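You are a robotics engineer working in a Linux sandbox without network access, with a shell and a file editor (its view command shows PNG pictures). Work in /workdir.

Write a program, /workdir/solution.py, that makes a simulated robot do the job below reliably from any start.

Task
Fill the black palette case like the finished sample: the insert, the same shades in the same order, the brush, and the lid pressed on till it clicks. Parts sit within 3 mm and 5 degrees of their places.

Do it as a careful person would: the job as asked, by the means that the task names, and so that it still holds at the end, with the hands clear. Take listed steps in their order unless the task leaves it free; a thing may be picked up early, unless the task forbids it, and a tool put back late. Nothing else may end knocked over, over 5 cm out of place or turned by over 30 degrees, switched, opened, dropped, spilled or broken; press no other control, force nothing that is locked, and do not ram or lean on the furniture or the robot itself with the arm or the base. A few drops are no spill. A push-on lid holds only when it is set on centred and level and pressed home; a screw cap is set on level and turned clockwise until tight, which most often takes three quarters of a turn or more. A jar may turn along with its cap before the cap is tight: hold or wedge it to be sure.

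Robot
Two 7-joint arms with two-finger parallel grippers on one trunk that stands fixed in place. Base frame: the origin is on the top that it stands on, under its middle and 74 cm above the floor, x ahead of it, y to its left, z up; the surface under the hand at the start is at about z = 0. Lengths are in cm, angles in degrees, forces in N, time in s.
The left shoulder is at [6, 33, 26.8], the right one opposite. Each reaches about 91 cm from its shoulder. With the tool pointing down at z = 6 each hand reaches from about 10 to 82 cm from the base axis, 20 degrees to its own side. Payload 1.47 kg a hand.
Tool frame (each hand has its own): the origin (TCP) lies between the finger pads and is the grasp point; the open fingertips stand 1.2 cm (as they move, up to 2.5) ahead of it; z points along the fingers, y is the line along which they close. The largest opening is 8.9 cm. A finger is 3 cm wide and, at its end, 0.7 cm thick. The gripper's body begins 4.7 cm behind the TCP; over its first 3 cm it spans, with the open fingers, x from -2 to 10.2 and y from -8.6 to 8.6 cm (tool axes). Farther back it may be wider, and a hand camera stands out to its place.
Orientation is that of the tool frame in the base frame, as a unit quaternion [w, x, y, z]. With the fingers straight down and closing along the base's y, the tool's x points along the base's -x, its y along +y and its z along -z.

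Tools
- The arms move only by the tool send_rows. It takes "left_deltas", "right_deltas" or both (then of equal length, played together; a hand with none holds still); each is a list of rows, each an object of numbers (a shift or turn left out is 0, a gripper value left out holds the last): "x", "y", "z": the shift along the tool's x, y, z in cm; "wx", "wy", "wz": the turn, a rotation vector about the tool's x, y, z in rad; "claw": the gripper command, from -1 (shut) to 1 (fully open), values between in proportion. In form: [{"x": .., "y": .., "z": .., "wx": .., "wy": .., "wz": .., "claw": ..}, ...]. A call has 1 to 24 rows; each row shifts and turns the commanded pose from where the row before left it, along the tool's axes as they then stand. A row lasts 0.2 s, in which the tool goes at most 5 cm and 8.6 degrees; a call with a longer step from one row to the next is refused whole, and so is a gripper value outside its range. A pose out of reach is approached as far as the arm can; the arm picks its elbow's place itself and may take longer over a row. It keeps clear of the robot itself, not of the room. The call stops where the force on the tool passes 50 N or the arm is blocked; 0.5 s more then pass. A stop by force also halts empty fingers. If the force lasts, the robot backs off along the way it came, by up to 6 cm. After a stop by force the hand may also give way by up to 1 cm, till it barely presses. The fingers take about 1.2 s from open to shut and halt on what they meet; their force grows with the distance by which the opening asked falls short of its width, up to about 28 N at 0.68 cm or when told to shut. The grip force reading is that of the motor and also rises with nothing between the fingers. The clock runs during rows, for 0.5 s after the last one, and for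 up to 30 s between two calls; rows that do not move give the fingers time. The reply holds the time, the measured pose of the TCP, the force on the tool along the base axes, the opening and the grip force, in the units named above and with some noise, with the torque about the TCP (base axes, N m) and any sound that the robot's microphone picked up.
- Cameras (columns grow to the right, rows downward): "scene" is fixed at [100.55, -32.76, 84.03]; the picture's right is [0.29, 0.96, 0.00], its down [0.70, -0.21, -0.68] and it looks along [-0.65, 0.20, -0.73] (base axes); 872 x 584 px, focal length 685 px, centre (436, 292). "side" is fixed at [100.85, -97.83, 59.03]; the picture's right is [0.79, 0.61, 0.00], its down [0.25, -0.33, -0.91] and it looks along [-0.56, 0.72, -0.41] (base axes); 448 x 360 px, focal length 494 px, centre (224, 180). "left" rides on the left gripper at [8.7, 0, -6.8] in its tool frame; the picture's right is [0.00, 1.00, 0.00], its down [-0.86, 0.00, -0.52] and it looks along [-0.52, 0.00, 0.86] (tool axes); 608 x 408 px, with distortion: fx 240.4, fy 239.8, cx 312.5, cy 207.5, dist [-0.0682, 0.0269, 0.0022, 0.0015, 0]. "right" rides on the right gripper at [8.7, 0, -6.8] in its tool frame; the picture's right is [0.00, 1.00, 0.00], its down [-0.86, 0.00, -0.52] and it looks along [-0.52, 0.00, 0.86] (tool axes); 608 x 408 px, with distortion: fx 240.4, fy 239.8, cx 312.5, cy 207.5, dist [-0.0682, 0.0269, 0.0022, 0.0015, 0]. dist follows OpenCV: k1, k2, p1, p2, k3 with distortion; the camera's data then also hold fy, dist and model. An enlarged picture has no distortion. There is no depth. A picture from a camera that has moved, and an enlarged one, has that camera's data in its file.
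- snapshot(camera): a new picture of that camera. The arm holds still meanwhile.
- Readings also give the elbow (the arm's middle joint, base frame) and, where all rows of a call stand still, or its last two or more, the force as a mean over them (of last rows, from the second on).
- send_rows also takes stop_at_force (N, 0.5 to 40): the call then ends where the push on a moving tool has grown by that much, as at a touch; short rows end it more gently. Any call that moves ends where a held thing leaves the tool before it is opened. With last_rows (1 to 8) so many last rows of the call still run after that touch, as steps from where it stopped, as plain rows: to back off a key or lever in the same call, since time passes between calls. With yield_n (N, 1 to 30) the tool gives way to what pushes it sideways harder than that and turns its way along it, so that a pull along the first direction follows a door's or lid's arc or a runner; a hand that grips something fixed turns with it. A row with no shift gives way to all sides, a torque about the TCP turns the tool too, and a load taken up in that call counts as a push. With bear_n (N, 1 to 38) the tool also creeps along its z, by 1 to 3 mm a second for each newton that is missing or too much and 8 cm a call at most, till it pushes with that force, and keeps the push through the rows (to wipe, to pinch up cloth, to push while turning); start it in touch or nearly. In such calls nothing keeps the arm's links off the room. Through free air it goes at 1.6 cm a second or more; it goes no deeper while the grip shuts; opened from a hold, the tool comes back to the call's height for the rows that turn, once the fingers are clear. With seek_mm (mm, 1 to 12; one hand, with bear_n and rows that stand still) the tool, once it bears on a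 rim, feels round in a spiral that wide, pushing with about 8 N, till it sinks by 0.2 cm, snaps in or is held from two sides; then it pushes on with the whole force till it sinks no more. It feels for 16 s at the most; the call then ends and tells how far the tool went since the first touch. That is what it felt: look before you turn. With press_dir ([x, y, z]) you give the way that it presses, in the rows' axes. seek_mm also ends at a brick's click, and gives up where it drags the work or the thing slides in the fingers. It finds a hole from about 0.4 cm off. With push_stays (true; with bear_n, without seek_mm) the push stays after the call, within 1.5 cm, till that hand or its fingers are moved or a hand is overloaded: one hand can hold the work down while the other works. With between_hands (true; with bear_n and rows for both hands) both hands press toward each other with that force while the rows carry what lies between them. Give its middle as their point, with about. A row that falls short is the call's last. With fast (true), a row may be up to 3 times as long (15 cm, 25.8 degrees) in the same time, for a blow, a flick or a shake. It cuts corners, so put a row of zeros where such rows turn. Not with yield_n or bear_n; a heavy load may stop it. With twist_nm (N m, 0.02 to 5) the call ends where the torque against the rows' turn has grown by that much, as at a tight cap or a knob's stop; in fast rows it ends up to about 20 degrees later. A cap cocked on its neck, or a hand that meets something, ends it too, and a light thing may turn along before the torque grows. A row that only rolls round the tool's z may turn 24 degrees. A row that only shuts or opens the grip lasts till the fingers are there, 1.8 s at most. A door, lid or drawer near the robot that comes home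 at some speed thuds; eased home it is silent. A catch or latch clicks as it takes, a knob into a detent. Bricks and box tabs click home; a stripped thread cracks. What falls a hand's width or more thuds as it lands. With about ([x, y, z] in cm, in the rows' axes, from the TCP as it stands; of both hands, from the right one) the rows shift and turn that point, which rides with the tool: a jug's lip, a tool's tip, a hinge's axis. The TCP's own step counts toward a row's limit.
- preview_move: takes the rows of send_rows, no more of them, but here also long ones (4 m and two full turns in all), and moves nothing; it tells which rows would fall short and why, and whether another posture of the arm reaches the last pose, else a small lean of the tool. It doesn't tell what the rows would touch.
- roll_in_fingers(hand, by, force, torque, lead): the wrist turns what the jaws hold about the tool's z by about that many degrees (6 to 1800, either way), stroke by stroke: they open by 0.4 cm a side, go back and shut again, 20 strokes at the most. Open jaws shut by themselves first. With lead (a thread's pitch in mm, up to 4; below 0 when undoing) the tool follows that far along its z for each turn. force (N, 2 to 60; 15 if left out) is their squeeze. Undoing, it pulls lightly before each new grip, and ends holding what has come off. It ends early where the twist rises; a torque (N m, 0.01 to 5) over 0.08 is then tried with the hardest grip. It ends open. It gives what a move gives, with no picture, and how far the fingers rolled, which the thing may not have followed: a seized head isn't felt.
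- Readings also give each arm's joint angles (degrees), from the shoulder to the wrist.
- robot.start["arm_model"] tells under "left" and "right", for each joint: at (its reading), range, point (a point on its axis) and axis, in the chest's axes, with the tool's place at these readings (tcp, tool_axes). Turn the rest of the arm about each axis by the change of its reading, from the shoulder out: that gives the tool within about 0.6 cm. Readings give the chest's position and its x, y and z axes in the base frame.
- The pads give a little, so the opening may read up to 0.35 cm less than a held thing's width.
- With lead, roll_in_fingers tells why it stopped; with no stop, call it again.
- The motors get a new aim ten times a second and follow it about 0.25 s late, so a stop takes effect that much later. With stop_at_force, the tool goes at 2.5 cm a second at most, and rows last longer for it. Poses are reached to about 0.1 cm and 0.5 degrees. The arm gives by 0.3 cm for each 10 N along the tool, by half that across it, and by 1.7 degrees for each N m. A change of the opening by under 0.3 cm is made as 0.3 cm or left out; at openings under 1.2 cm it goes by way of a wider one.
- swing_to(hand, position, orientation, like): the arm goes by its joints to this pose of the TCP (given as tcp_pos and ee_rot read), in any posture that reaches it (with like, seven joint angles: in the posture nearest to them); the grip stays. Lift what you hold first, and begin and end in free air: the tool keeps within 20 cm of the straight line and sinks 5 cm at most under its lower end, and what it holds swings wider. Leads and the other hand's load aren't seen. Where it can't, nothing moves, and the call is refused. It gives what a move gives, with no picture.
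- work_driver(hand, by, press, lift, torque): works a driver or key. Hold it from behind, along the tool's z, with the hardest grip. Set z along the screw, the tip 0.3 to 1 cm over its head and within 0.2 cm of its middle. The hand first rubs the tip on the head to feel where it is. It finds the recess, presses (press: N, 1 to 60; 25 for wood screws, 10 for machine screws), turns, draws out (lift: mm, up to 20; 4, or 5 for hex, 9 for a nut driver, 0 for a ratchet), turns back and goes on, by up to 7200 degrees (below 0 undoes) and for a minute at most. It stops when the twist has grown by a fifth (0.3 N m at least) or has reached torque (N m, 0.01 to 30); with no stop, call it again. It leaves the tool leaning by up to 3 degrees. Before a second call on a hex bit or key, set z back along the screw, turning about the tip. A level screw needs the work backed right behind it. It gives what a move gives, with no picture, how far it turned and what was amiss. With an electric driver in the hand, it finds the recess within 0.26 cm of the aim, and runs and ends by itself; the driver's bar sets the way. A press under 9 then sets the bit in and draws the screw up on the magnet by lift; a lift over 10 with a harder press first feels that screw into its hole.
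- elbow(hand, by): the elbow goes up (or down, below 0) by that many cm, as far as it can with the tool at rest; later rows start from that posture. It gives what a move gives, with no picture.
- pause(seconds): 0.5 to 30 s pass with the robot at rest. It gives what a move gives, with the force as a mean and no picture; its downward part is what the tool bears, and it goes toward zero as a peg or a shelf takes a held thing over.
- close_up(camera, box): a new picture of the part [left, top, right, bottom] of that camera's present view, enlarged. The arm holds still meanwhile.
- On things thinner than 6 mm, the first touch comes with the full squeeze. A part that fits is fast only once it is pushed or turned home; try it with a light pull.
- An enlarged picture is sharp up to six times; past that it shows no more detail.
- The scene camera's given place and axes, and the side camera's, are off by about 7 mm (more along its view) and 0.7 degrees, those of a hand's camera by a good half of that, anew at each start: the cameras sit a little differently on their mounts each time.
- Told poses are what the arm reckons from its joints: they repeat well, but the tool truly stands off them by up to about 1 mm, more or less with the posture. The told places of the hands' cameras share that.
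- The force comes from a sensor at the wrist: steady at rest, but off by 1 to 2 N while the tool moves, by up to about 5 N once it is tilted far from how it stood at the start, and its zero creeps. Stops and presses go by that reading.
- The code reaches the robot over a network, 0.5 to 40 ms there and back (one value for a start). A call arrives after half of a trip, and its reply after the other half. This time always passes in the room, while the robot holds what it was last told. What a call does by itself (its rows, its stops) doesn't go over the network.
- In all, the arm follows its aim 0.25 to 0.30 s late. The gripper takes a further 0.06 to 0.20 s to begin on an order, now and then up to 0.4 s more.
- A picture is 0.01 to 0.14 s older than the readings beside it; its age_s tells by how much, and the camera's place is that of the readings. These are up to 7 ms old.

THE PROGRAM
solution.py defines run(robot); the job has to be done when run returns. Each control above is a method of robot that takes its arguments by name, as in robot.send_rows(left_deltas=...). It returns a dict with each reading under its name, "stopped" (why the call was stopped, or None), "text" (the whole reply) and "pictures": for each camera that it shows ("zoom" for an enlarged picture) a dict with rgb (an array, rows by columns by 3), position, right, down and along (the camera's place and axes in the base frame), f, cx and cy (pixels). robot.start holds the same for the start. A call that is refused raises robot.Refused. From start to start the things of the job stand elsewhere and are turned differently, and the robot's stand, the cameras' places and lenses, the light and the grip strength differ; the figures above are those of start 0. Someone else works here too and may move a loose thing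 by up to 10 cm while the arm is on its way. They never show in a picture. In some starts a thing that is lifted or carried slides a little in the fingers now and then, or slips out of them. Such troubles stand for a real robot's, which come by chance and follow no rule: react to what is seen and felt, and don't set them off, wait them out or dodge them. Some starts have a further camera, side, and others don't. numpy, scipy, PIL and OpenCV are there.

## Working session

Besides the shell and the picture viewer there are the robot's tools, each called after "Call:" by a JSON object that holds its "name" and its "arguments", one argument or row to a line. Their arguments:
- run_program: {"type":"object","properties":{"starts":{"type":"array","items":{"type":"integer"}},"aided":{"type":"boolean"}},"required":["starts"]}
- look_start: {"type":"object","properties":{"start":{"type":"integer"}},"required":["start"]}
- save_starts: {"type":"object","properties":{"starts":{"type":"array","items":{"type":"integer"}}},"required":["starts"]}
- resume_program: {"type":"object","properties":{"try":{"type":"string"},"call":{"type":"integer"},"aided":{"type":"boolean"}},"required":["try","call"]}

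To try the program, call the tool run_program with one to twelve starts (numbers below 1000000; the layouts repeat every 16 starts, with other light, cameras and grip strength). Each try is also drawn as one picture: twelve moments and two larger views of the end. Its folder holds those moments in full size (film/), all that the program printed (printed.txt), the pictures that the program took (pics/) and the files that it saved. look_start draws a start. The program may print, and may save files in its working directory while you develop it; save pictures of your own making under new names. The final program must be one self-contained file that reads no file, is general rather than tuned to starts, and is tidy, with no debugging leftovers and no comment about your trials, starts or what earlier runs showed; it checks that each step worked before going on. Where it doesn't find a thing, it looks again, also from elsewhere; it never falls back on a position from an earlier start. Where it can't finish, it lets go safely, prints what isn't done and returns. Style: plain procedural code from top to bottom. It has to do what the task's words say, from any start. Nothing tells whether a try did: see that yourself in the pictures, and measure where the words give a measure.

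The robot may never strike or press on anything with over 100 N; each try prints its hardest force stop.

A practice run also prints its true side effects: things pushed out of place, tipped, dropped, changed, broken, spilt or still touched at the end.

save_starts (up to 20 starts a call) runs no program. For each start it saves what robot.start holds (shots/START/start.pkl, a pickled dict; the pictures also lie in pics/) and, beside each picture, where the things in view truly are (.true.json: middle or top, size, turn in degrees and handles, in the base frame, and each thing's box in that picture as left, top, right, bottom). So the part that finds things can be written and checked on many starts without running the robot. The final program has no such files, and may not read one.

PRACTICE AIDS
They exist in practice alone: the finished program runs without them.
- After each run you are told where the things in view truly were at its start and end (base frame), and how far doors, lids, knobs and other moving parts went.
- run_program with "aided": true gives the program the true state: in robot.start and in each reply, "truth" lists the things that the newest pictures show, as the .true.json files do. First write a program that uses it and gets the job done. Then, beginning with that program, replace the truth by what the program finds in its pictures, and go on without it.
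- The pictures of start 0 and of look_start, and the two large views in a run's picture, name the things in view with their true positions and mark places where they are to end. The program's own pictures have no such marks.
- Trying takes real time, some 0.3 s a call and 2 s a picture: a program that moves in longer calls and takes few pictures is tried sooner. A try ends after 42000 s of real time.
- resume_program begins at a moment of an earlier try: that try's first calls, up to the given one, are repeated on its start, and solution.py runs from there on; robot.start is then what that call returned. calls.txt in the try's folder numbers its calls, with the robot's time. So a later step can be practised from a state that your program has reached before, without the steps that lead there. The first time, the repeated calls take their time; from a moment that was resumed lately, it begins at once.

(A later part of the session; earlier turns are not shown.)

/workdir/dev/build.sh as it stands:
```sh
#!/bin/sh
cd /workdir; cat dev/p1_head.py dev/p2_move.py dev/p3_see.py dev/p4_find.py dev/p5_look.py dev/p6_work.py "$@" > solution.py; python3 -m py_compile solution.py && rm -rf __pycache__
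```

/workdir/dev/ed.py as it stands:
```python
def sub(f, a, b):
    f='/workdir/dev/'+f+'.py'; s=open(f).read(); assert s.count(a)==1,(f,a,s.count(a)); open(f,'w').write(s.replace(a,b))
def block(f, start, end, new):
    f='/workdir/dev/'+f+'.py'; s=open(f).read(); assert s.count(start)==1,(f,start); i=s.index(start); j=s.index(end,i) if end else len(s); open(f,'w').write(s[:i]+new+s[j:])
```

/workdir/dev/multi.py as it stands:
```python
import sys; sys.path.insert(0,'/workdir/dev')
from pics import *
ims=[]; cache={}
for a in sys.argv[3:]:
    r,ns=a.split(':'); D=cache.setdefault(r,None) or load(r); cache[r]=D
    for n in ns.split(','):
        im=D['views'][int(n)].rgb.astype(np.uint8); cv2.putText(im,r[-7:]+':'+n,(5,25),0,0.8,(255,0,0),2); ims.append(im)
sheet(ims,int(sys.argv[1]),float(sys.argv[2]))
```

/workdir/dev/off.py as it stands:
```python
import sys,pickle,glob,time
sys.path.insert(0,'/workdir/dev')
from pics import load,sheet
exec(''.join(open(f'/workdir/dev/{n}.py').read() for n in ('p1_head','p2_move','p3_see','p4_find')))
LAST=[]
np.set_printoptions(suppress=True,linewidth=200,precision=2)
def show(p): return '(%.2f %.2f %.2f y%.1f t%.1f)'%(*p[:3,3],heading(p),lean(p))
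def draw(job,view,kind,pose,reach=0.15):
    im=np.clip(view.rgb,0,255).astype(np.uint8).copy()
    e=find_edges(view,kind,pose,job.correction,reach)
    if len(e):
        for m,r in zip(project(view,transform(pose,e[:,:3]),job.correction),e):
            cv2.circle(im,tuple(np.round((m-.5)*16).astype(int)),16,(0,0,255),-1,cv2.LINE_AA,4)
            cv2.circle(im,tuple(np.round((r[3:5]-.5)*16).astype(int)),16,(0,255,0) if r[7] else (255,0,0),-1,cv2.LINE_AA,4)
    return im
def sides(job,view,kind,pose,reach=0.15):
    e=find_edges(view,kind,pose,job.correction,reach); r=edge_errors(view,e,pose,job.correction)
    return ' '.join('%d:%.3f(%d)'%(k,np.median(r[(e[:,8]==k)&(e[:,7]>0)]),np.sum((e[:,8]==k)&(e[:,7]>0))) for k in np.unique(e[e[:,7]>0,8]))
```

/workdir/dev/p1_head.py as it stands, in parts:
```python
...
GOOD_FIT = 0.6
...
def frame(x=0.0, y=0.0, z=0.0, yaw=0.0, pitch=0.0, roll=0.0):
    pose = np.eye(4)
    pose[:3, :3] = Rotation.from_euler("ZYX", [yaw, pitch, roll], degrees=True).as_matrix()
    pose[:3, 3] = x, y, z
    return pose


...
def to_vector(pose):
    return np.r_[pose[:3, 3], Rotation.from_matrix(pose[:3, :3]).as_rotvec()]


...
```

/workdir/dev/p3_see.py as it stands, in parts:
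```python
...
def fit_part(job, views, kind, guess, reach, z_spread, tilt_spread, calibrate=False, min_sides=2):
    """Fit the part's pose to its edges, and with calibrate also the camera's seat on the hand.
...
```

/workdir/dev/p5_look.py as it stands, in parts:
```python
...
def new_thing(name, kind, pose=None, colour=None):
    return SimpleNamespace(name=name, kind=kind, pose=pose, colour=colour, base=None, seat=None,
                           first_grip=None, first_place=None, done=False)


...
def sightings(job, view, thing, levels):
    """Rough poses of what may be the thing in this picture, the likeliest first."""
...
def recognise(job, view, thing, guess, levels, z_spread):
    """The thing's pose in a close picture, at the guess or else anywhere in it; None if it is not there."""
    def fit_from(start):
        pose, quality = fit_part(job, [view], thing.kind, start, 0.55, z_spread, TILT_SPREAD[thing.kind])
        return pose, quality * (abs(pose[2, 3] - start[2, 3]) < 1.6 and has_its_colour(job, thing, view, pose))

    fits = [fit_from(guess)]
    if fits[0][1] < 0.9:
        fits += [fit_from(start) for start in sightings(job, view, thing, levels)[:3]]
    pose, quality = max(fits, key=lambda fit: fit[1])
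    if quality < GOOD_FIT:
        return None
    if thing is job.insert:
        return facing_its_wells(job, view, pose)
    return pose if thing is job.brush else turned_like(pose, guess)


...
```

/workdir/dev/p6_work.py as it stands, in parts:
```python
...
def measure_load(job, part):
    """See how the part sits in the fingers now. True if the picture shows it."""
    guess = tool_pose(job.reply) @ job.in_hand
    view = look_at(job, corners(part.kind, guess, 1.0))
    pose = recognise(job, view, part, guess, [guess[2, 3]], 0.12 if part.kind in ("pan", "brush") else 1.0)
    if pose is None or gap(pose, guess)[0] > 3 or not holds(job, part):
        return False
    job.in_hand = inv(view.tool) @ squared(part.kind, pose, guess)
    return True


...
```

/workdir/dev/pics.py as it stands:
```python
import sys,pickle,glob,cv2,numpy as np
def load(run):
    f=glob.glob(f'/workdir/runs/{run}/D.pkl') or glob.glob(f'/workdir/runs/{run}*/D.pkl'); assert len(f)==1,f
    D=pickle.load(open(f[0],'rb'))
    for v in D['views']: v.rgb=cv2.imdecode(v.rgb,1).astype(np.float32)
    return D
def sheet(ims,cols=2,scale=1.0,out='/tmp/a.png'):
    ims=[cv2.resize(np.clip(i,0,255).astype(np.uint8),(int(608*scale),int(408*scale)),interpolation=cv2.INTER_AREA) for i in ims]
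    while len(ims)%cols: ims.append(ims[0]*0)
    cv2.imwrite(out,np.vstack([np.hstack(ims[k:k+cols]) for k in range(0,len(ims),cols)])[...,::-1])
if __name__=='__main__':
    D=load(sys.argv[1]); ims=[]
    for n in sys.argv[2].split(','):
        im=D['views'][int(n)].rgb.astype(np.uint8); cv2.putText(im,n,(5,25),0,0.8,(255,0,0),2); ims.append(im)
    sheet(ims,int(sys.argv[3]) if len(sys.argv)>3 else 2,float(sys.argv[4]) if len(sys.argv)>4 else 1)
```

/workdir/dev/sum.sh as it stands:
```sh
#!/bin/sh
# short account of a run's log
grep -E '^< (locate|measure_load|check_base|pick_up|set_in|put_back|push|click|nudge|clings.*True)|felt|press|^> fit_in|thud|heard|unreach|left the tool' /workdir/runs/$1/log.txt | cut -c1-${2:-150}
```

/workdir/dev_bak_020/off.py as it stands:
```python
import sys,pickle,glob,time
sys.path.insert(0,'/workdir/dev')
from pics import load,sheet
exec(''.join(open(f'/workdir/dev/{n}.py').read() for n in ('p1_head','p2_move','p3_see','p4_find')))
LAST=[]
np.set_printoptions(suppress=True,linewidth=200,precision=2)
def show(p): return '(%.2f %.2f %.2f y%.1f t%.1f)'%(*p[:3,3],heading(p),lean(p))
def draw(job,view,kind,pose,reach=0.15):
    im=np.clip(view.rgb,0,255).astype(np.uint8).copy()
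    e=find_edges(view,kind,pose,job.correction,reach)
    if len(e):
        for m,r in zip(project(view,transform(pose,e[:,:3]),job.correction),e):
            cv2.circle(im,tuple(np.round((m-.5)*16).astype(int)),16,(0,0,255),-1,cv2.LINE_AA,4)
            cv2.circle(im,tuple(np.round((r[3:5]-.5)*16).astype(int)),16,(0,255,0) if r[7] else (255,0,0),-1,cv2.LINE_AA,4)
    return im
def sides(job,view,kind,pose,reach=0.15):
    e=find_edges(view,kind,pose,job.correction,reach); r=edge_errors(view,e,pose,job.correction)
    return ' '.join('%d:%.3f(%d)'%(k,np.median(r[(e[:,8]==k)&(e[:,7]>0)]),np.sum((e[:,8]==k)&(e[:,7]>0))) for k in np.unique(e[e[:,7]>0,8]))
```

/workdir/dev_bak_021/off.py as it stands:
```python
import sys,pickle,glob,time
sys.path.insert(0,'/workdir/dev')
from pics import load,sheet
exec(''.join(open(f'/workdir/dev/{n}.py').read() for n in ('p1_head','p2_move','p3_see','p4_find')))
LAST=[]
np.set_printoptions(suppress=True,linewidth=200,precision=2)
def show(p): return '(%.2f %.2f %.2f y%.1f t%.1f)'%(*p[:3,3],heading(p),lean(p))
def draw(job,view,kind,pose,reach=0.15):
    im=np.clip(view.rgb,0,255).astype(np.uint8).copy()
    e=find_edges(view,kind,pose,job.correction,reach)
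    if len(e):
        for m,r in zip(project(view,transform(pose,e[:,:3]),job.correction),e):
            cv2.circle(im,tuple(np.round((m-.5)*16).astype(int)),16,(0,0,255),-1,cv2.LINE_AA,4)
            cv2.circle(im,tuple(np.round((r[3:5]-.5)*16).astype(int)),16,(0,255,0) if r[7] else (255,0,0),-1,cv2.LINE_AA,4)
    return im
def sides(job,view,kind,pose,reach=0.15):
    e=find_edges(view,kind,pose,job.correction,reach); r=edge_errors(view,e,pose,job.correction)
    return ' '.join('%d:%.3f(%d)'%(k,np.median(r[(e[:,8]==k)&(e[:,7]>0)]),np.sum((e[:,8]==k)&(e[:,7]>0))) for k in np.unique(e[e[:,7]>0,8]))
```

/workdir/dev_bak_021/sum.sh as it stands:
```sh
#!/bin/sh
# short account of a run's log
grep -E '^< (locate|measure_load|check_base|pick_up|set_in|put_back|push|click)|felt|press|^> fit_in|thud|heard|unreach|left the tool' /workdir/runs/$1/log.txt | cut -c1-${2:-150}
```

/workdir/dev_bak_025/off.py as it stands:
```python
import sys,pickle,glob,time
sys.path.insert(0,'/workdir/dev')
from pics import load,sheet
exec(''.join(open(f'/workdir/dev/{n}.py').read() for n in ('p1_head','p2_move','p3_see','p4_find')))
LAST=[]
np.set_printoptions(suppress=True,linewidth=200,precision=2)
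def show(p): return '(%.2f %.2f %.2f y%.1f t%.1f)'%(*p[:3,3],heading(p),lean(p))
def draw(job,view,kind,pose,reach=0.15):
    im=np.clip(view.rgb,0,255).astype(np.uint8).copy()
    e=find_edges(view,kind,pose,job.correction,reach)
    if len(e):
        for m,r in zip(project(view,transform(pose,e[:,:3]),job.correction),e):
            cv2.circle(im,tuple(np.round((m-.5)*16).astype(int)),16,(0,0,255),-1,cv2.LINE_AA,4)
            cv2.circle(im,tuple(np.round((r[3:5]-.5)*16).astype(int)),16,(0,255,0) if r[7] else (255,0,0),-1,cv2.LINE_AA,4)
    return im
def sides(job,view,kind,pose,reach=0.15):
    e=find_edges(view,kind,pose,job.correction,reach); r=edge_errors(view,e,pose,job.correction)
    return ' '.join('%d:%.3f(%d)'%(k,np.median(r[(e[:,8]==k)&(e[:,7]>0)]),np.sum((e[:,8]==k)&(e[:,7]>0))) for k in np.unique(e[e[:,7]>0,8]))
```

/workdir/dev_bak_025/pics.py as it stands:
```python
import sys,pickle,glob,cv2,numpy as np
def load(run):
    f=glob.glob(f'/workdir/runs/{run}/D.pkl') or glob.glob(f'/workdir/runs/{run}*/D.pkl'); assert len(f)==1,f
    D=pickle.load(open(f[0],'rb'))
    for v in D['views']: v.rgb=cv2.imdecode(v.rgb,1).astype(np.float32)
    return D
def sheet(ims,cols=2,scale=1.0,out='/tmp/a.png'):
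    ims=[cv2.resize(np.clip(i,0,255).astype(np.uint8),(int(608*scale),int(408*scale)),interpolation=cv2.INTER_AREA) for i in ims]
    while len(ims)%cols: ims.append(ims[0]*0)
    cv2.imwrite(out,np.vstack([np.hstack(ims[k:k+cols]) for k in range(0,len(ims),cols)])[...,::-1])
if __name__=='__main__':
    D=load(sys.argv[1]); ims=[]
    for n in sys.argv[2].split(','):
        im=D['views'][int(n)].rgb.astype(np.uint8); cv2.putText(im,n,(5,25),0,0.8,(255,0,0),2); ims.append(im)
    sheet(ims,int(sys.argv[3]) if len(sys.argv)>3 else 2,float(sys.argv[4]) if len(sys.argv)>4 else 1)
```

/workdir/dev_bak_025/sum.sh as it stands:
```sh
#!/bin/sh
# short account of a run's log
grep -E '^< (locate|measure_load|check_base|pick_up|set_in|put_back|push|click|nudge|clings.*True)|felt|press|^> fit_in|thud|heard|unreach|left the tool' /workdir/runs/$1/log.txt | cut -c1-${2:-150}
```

```bash
cd /workdir; cat > /tmp/t.py <<'E'
exec(open('/workdir/dev/off.py').read())
D=load('027_start5'); ims=[]
ns,k,guess,p,q,corr,screens,a,kw=D['fits'][15]
v=D['views'][ns[0]]; v.screens=screens[0]; job=SimpleNamespace(correction=corr)
print(sides(job,v,k,p,0.2))
ims=[draw(job,v,k,p,0.2),draw(job,v,k,guess,0.55),v.rgb.astype(np.uint8)]
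sheet(ims,3,1.0)
E
python3 /tmp/t.py; for s in 8 10 22 28; do echo == $s; dev/sum.sh 028_start$s 140 | grep -v press | grep -E 'False|left the tool|unreach|clings|nudge|(brush|lid).*off seat|felt'; done
```

```text
0:0.009(4) 1:0.002(18) 2:-0.001(27) 3:-0.051(16)
== 8
< touch_down  True felt 0.05 t58
< touch_down  True felt 0.52 t202
< locate brush  (38.84 -14.83 2.48 y135.4 t0.7) off seat (-0.06 0.09 0.18 y0.4 t0.7) t587
< touch_down  True felt 0.05 t601
< touch_down  True felt 0.05 t614
< locate lid  (37.73 -15.89 2.82 y135.6 t0.4) off seat (-0.00 -0.05 0.42 y0.2 t0.4) t683
< touch_down  True felt 0.16 t696
< put_back  False  t708
== 10
< touch_down  True felt 0.13 t55
< touch_down  True felt 0.33 t198
< locate brush  (38.83 -14.83 2.37 y135.3 t3.4) off seat (0.08 0.06 0.10 y0.2 t3.4) t590
< touch_down  True felt 0.03 t603
< touch_down  True felt 0.04 t617
< locate lid  (37.81 -16.02 2.78 y135.0 t0.3) off seat (-0.01 -0.03 0.41 y-0.0 t0.3) t689
< touch_down  True felt 0.13 t702
< put_back  False  t713
== 22
< touch_down  True felt 0.12 t58
< touch_down  True felt 0.53 t202
< locate brush  (38.87 -14.65 2.33 y135.5 t3.3) off seat (0.26 -0.02 0.08 y0.3 t3.3) t578
< touch_down  True felt 0.07 t592
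< touch_down  True felt 0.06 t606
< set_in lid False  t642
< put_back  False  t644
< locate lid  (37.87 -15.94 2.72 y135.3 t0.3) off seat (-0.03 0.01 0.37 y0.1 t0.3) t731
< touch_down  True felt 0.15 t744
< put_back  False  t750
== 28
< touch_down  True felt 0.05 t60
< touch_down  True felt 0.54 t204
< locate brush  (46.00 -21.92 2.43 y134.9 t0.5) off seat (-0.02 -0.19 0.19 y-0.3 t0.5) t580
< touch_down  True felt 0.09 t593
< touch_down  True felt 0.08 t606
< locate lid  (44.80 -23.07 2.72 y135.2 t1.0) off seat (-0.03 0.05 0.37 y0.1 t1.0) t678
< touch_down  True felt 0.19 t691
< put_back  False  t699
```

View /tmp/a.png

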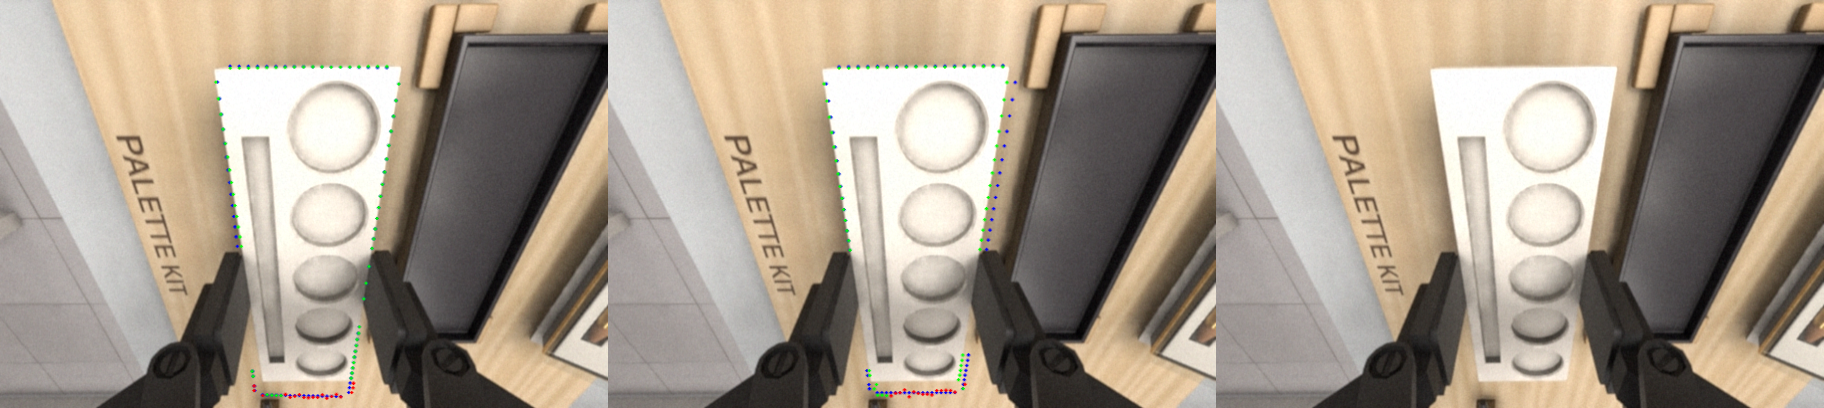

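View /workdir/runs/028_start22/film.png

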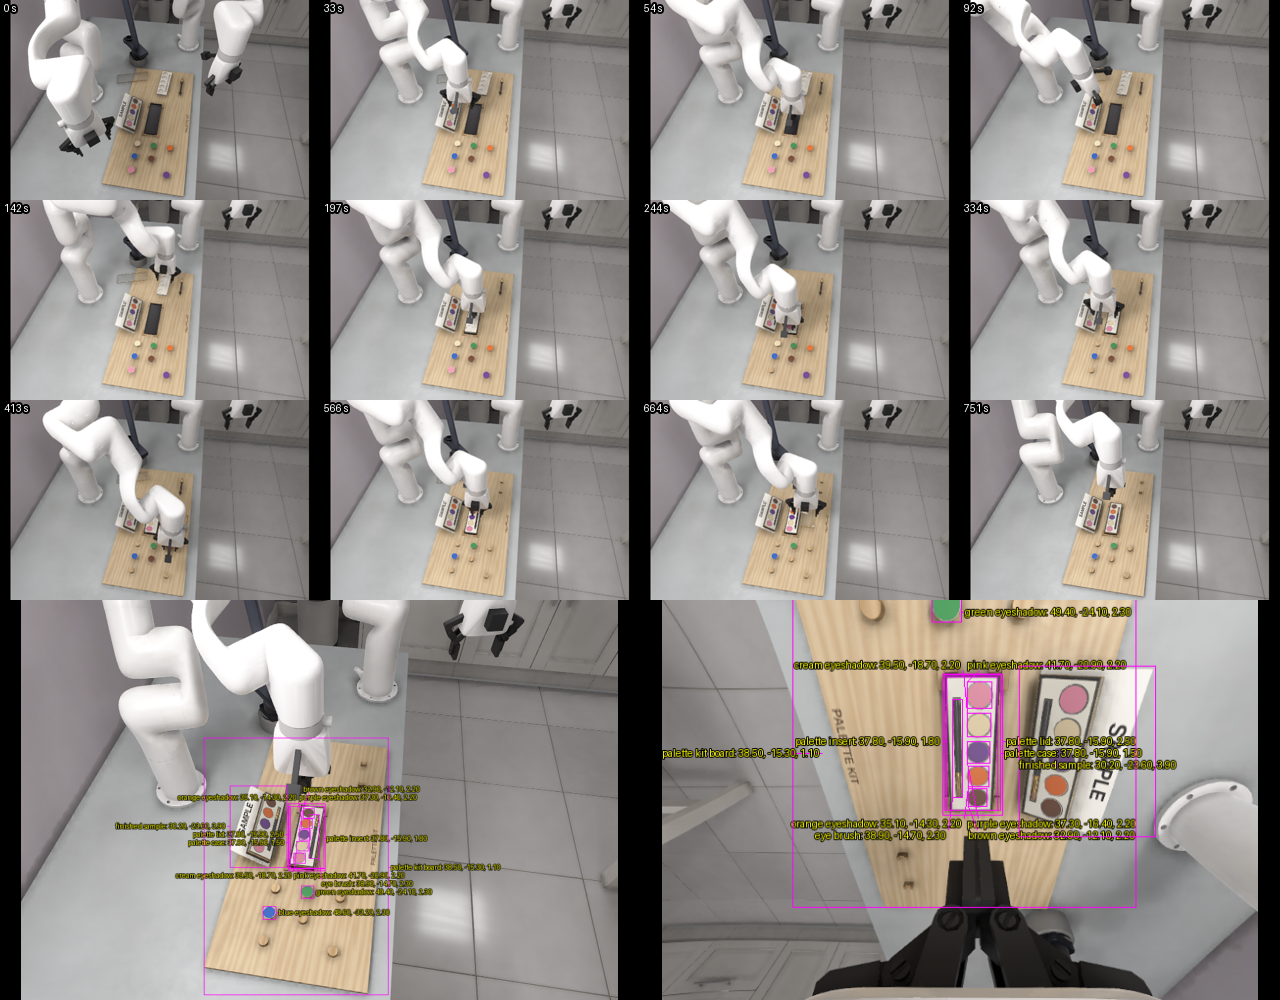

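```bash
cd /workdir; cat > /tmp/t.py <<'E'
exec(open('/workdir/dev/off.py').read())
D=load('027_start5'); ims=[]
ns,k,guess,p,q,corr,screens,a,kw=D['fits'][15]
v=D['views'][ns[0]]; v.screens=screens[0]; job=SimpleNamespace(correction=corr)
for pitch in (-14,-10,-6,-3,0,3,6,10,14):
    p,q=fit_part(job,[v],k,guess@frame(pitch=pitch),*a,**kw); print(pitch,show(p),'%.2f'%q, to_vector(inv(guess)@p)*[1,1,1,57,57,57])
E
python3 /tmp/t.py; awk '/< pick_up lid/{p=1} p{print} /> pick_up lid/{if(p)exit}' runs/028_start22/log.txt | cut -c1-250 | grep -v 'stop_at_force' | head -40
```

```text
-14 (43.18 -9.87 4.98 y135.1 t5.9) 0.37 [-0.   -0.13  0.18  0.86 -5.53  0.04]
-10 (43.21 -9.83 4.92 y134.8 t5.5) 0.44 [ 0.   -0.17  0.12  1.81 -4.91 -0.17]
-6 (43.06 -9.96 4.61 y136.1 t4.1) 0.53 [ 0.02  0.02 -0.19 -3.71 -1.12  0.98]
-3 (43.04 -9.99 4.67 y136.1 t7.1) 0.55 [ 0.01  0.06 -0.13 -6.76 -1.31  0.95]
0 (43.24 -9.78 4.69 y134.2 t2.2) 0.48 [ 0.02 -0.23 -0.11  0.73 -1.87 -0.86]
3 (43.14 -9.86 4.34 y135.3 t1.1) 1.00 [ 0.03 -0.1  -0.46 -0.28  1.33  0.2 ]
6 (43.14 -9.86 4.34 y135.3 t1.2) 1.00 [ 0.03 -0.1  -0.46 -0.28  1.33  0.2 ]
10 (43.10 -10.07 4.80 y133.6 t8.6) 0.52 [-0.08  0.08 -0.   -3.34  8.11 -1.24]
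14 (43.08 -10.24 4.60 y135.0 t12.2) 0.35 [-0.2   0.21 -0.2  -0.15 12.39 -0.03]
< pick_up lid  True (0.00 0.00 1.98 y0.0 t0.0) t638
> set_in lid
  t639 send (9.58 -10.19 7.79 y56.9 t6.1)  err [ 0.01 -0.04  0.17] [-0.05  0.38 -0.09] F [0.0, 0.1, -1.0] w 5.8 
  t642 send (42.37 -9.60 7.79 y-44.8 t0.0)  err [ 0.36 -0.46  0.  ] [0.19 0.17 1.86] F [0.1, 0.2, 0.0] w 5.01 stopped in row 14 (right hand): the held thing left the tool; the commanded pose is now the measured one
< set_in lid False  t642
> put_back 
  t644 send (41.80 -9.69 10.80 y-43.0 t0.3)  err [-0.01 -0.01 -0.02] [-0. -0.  0.] F [0.3, -0.3, -0.3] w 5.01 
< put_back  False  t644
> locate insert
  open 8.88 -> 8.88 0.0 F [0.2, -0.3, -0.3] (41.82 -9.70 10.80 y-43.0 t0.3)
  t647 send (38.43 -13.85 8.69 y-44.8 t0.0)  err [-0.02 -0.    0.01] [ 0.09  0.21 -0.1 ] F [-0.3, 0.0, -0.3] w 8.88 
    fit#88 insert [86] from (37.89 -15.88 2.38 y135.2 t0.2) -> (37.90 -15.90 2.40 y135.1 t0.2) q0.98
  t649 send (35.34 -16.99 8.71 y-44.8 t0.0)  err [-0.02  0.01  0.04] [-0.02  0.26 -0.1 ] F [-0.2, 0.2, -0.4] w 8.88 
    fit#89 insert [86, 87] from (37.90 -15.90 2.40 y135.1 t0.2) -> (37.89 -15.90 2.41 y135.2 t0.4) q0.97
< locate insert  (37.89 -15.90 2.41 y135.2 t0.4) off seat (0.03 -0.13 -0.01 y-0.0 t0.4) t650
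> locate lid
  open 8.88 -> 8.88 0.1 F [-0.1, 0.2, -0.4] (35.38 -16.96 8.74 y-44.9 t0.3)
  t653 send (35.34 -16.99 10.50 y-44.8 t0.0)  err [ 0.02 -0.05  0.03] [ 0.09  0.21 -0.1 ] F [-0.1, -0.1, -0.3] w 8.88 
  t655 send (42.27 -7.64 10.50 y-43.0 t0.0)  err [-0.08 -0.04 -0.01] [ 0.23  0.28 -0.21] F [-0.1, 0.2, -0.1] w 8.88 
  t656 send (42.27 -7.64 7.56 y-43.0 t0.0)  err [-0.03 -0.06  0.02] [ 0.23  0.28 -0.21] F [-0.4, 0.2, 0.0] w 8.88 
    fit#90 lid [88] from (41.79 -9.69 1.25 y-43.0 t0.0) -> (41.39 -10.08 1.50 y-43.7 t0.4) q0.02
    cand lid 88 1.3 0.17(38.7 -9.2 144)
    cand lid 88 2.4 0.17(38.9 -9.2 146) 0.17(42.2 -11.6 144)
    fit#91 lid [88] from (38.74 -9.20 1.25 y144.0 t0.0) -> (38.86 -9.21 2.13 y145.5 t4.7) q0.55
    fit#92 lid [88] from (42.16 -11.57 2.40 y144.0 t0.0) -> (41.68 -11.21 2.31 y145.5 t0.6) q0.26
  t664 send (41.32 -11.74 7.56 y137.0 t0.0)  err [ 0.02 -0.    0.05] [-0.15 -0.06  0.  ] F [-0.4, 0.2, -0.3] w 8.88 
    fit#93 lid [89] from (41.79 -9.69 1.25 y-43.0 t0.0) -> (41.30 -9.94 1.02 y-43.4 t0.5) q0.07
    cand lid 89 1.3 0.21(39.5 -9.8 146) 0.14(42.4 -11.7 146) 0.14(37.1 -8.1 146)
    cand lid 89 2.4 0.15(41.2 -11.0 144) 0.15(38.2 -8.9 146)
    fit#94 lid [89] from (39.54 -9.79 1.25 y146.0 t0.0) -> (39.34 -9.58 1.82 y145.6 t1.4) q0.39
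    fit#95 lid [89] from (41.24 -11.02 2.40 y144.0 t0.0) -> (41.74 -11.26 1.81 y145.5 t0.5) q0.24
    fit#96 lid [89] from (38.24 -8.92 2.40 y146.0 t0.0) -> (38.77 -9.21 1.83 y145.6 t0.9) q0.44
  t667 send (41.32 -11.74 10.50 y137.0 t0.0)  err [ 0.01 -0.05  0.05] [-0.04 -0.11 -0.11] F [-0.1, -0.1, -0.4] w 8.88 
  t673 send (36.67 -5.13 20.88 y-44.8 t14.0)  err [-0.13 -0.03 -0.01] [-0.09  0.24  0.04] F [-0.2, 0.0, 0.8] w 8.88 
    cand lid 90 1.3 0.42(38.9 -9.2 146) 0.16(36.5 -7.7 146) 0.14(41.2 -10.8 146)
    cand lid 90 2.4 0.52(39.1 -9.2 146) 0.15(37.0 -7.9 146) 0.14(41.6 -11.0 146)
  t677 send (39.22 -7.13 8.71 y-34.0 t0.0)  err [0.   0.08 0.08] [ 0.14  0.08 -0.08] F [-0.5, -0.2, 0.2] w 8.88 
    fit#97 lid [91] from (39.07 -9.23 2.40 y146.0 t0.0) -> (38.84 -9.25 2.27 y145.5 t1.3) q0.89
    cand lid 91 1.3 0.19(38.6 -9.2 144) 0.13(36.4 -7.7 146)
    cand lid 91 2.4 0.29(39.1 -9.4 144) 0.15(37.4 -8.2 146)
```

```bash
cd /workdir; cat > /tmp/e.py <<'E'
exec(open('/workdir/dev/ed.py').read())
sub('p5_look','''    fits = [fit_from(guess)]
    if fits[0][1] < 0.9:
        fits += [fit_from(start) for start in sightings(job, view, thing, levels)[:3]]
    pose, quality = max(fits, key=lambda fit: fit[1])
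    if quality < GOOD_FIT:
''','''    def best(fits):
        return max(fits, key=lambda fit: fit[1])

    pose, quality = fit_from(guess)
    if quality < 0.9:
        starts = [start for z in levels for start in sightings(job, view, thing, [z])[:2]]
        pose, quality = best([(pose, quality), *map(fit_from, starts)])
    if quality < 0.9:
        pose, quality = best([(pose, quality), fit_from(pose)])
    if quality < GOOD_FIT:
''')
sub('p6_work','''    pose = recognise(job, view, part, guess, [guess[2, 3]], 0.12 if part.kind in ("pan", "brush") else 1.0)
''','''    slides, z_spread = ([0.0], 0.12) if part.kind in ("pan", "brush") else ([0.0, 0.5], 1.0)
    pose = recognise(job, view, part, guess, guess[2, 3] - np.array(slides), z_spread)
''')
E
python3 /tmp/e.py
cat > /tmp/t.py <<'E'
exec(open('/workdir/dev/off.py').read())
exec(open('/workdir/dev/p5_look.py').read())
_f=fit_part
def fit_part(job,views,kind,guess,*a,**k):
    p,q=_f(job,views,kind,guess,*a,**k); print('   ',show(guess),'->',show(p),'%.2f'%q); return p,q
for run,i,lv in (('027_start5',15,[4.8,4.3]),('028_start22',90,[1.25,2.4]),('028_start22',93,[1.25,2.4])):
    D=load(run)
    ns,k,guess,p,q,corr,screens,a,kw=D['fits'][i]
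    v=D['views'][ns[0]]; v.screens=screens[0]
    ins=new_thing('insert','insert',frame(37.63,-16.16,2.44,135)); br=new_thing('brush','brush'); lid=new_thing('lid','lid')
    job=SimpleNamespace(correction=corr,insert=ins,brush=br,lid=lid,held=None,things=[ins,br,lid])
    r=recognise(job,v,getattr(job,k),guess,lv,1.0); print(run,i,None if r is None else show(r))
E
python3 /tmp/t.py; python3 dev/multi.py 4 0.75 028_start22:88,89,90,91; dev/build.sh dev/debug.py
```

```text
    (43.09 -9.96 4.80 y135.1 t0.3) -> (43.24 -9.78 4.69 y134.2 t2.2) 0.48
    (43.02 -9.75 4.80 y134.0 t0.0) -> (43.25 -9.78 4.69 y134.2 t2.3) 0.48
    (44.82 -11.55 4.80 y134.0 t0.0) -> (43.93 -10.63 4.34 y135.3 t1.5) 0.48
    (43.26 -9.84 4.30 y136.0 t0.0) -> (43.14 -9.86 4.34 y135.3 t1.1) 1.00
    (46.26 -12.99 4.30 y134.0 t0.0) -> (46.04 -12.73 4.41 y135.3 t1.2) 0.50
027_start5 15 (43.14 -9.86 4.34 y135.3 t1.1)
    (41.79 -9.69 1.25 y-43.0 t0.0) -> (41.39 -10.08 1.50 y-43.7 t0.4) 0.02
    (38.74 -9.20 1.25 y144.0 t0.0) -> (38.86 -9.21 2.13 y145.5 t4.7) 0.55
    (38.86 -9.17 2.40 y146.0 t0.0) -> (38.86 -9.22 2.15 y145.5 t4.0) 0.55
    (42.16 -11.57 2.40 y144.0 t0.0) -> (41.68 -11.21 2.31 y145.5 t0.6) 0.26
    (38.86 -9.21 2.13 y145.5 t4.7) -> (38.93 -9.10 2.09 y145.5 t12.6) 0.96
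028_start22 90 (38.93 -9.10 2.09 y-34.5 t12.6)
    (41.79 -9.69 1.25 y-43.0 t0.0) -> (41.30 -9.94 1.02 y-43.4 t0.5) 0.07
    (39.55 -9.79 1.25 y146.0 t0.0) -> (39.34 -9.59 1.82 y145.6 t1.4) 0.39
    (42.40 -11.74 1.25 y146.0 t0.0) -> (42.46 -11.76 1.80 y145.5 t0.4) 0.19
    (41.24 -11.02 2.40 y144.0 t0.0) -> (41.74 -11.26 1.81 y145.5 t0.5) 0.24
    (38.24 -8.92 2.40 y146.0 t0.0) -> (38.77 -9.21 1.83 y145.6 t0.9) 0.44
    (38.77 -9.21 1.83 y145.6 t0.9) -> (38.97 -9.32 1.83 y145.6 t1.7) 0.48
028_start22 93 None
```

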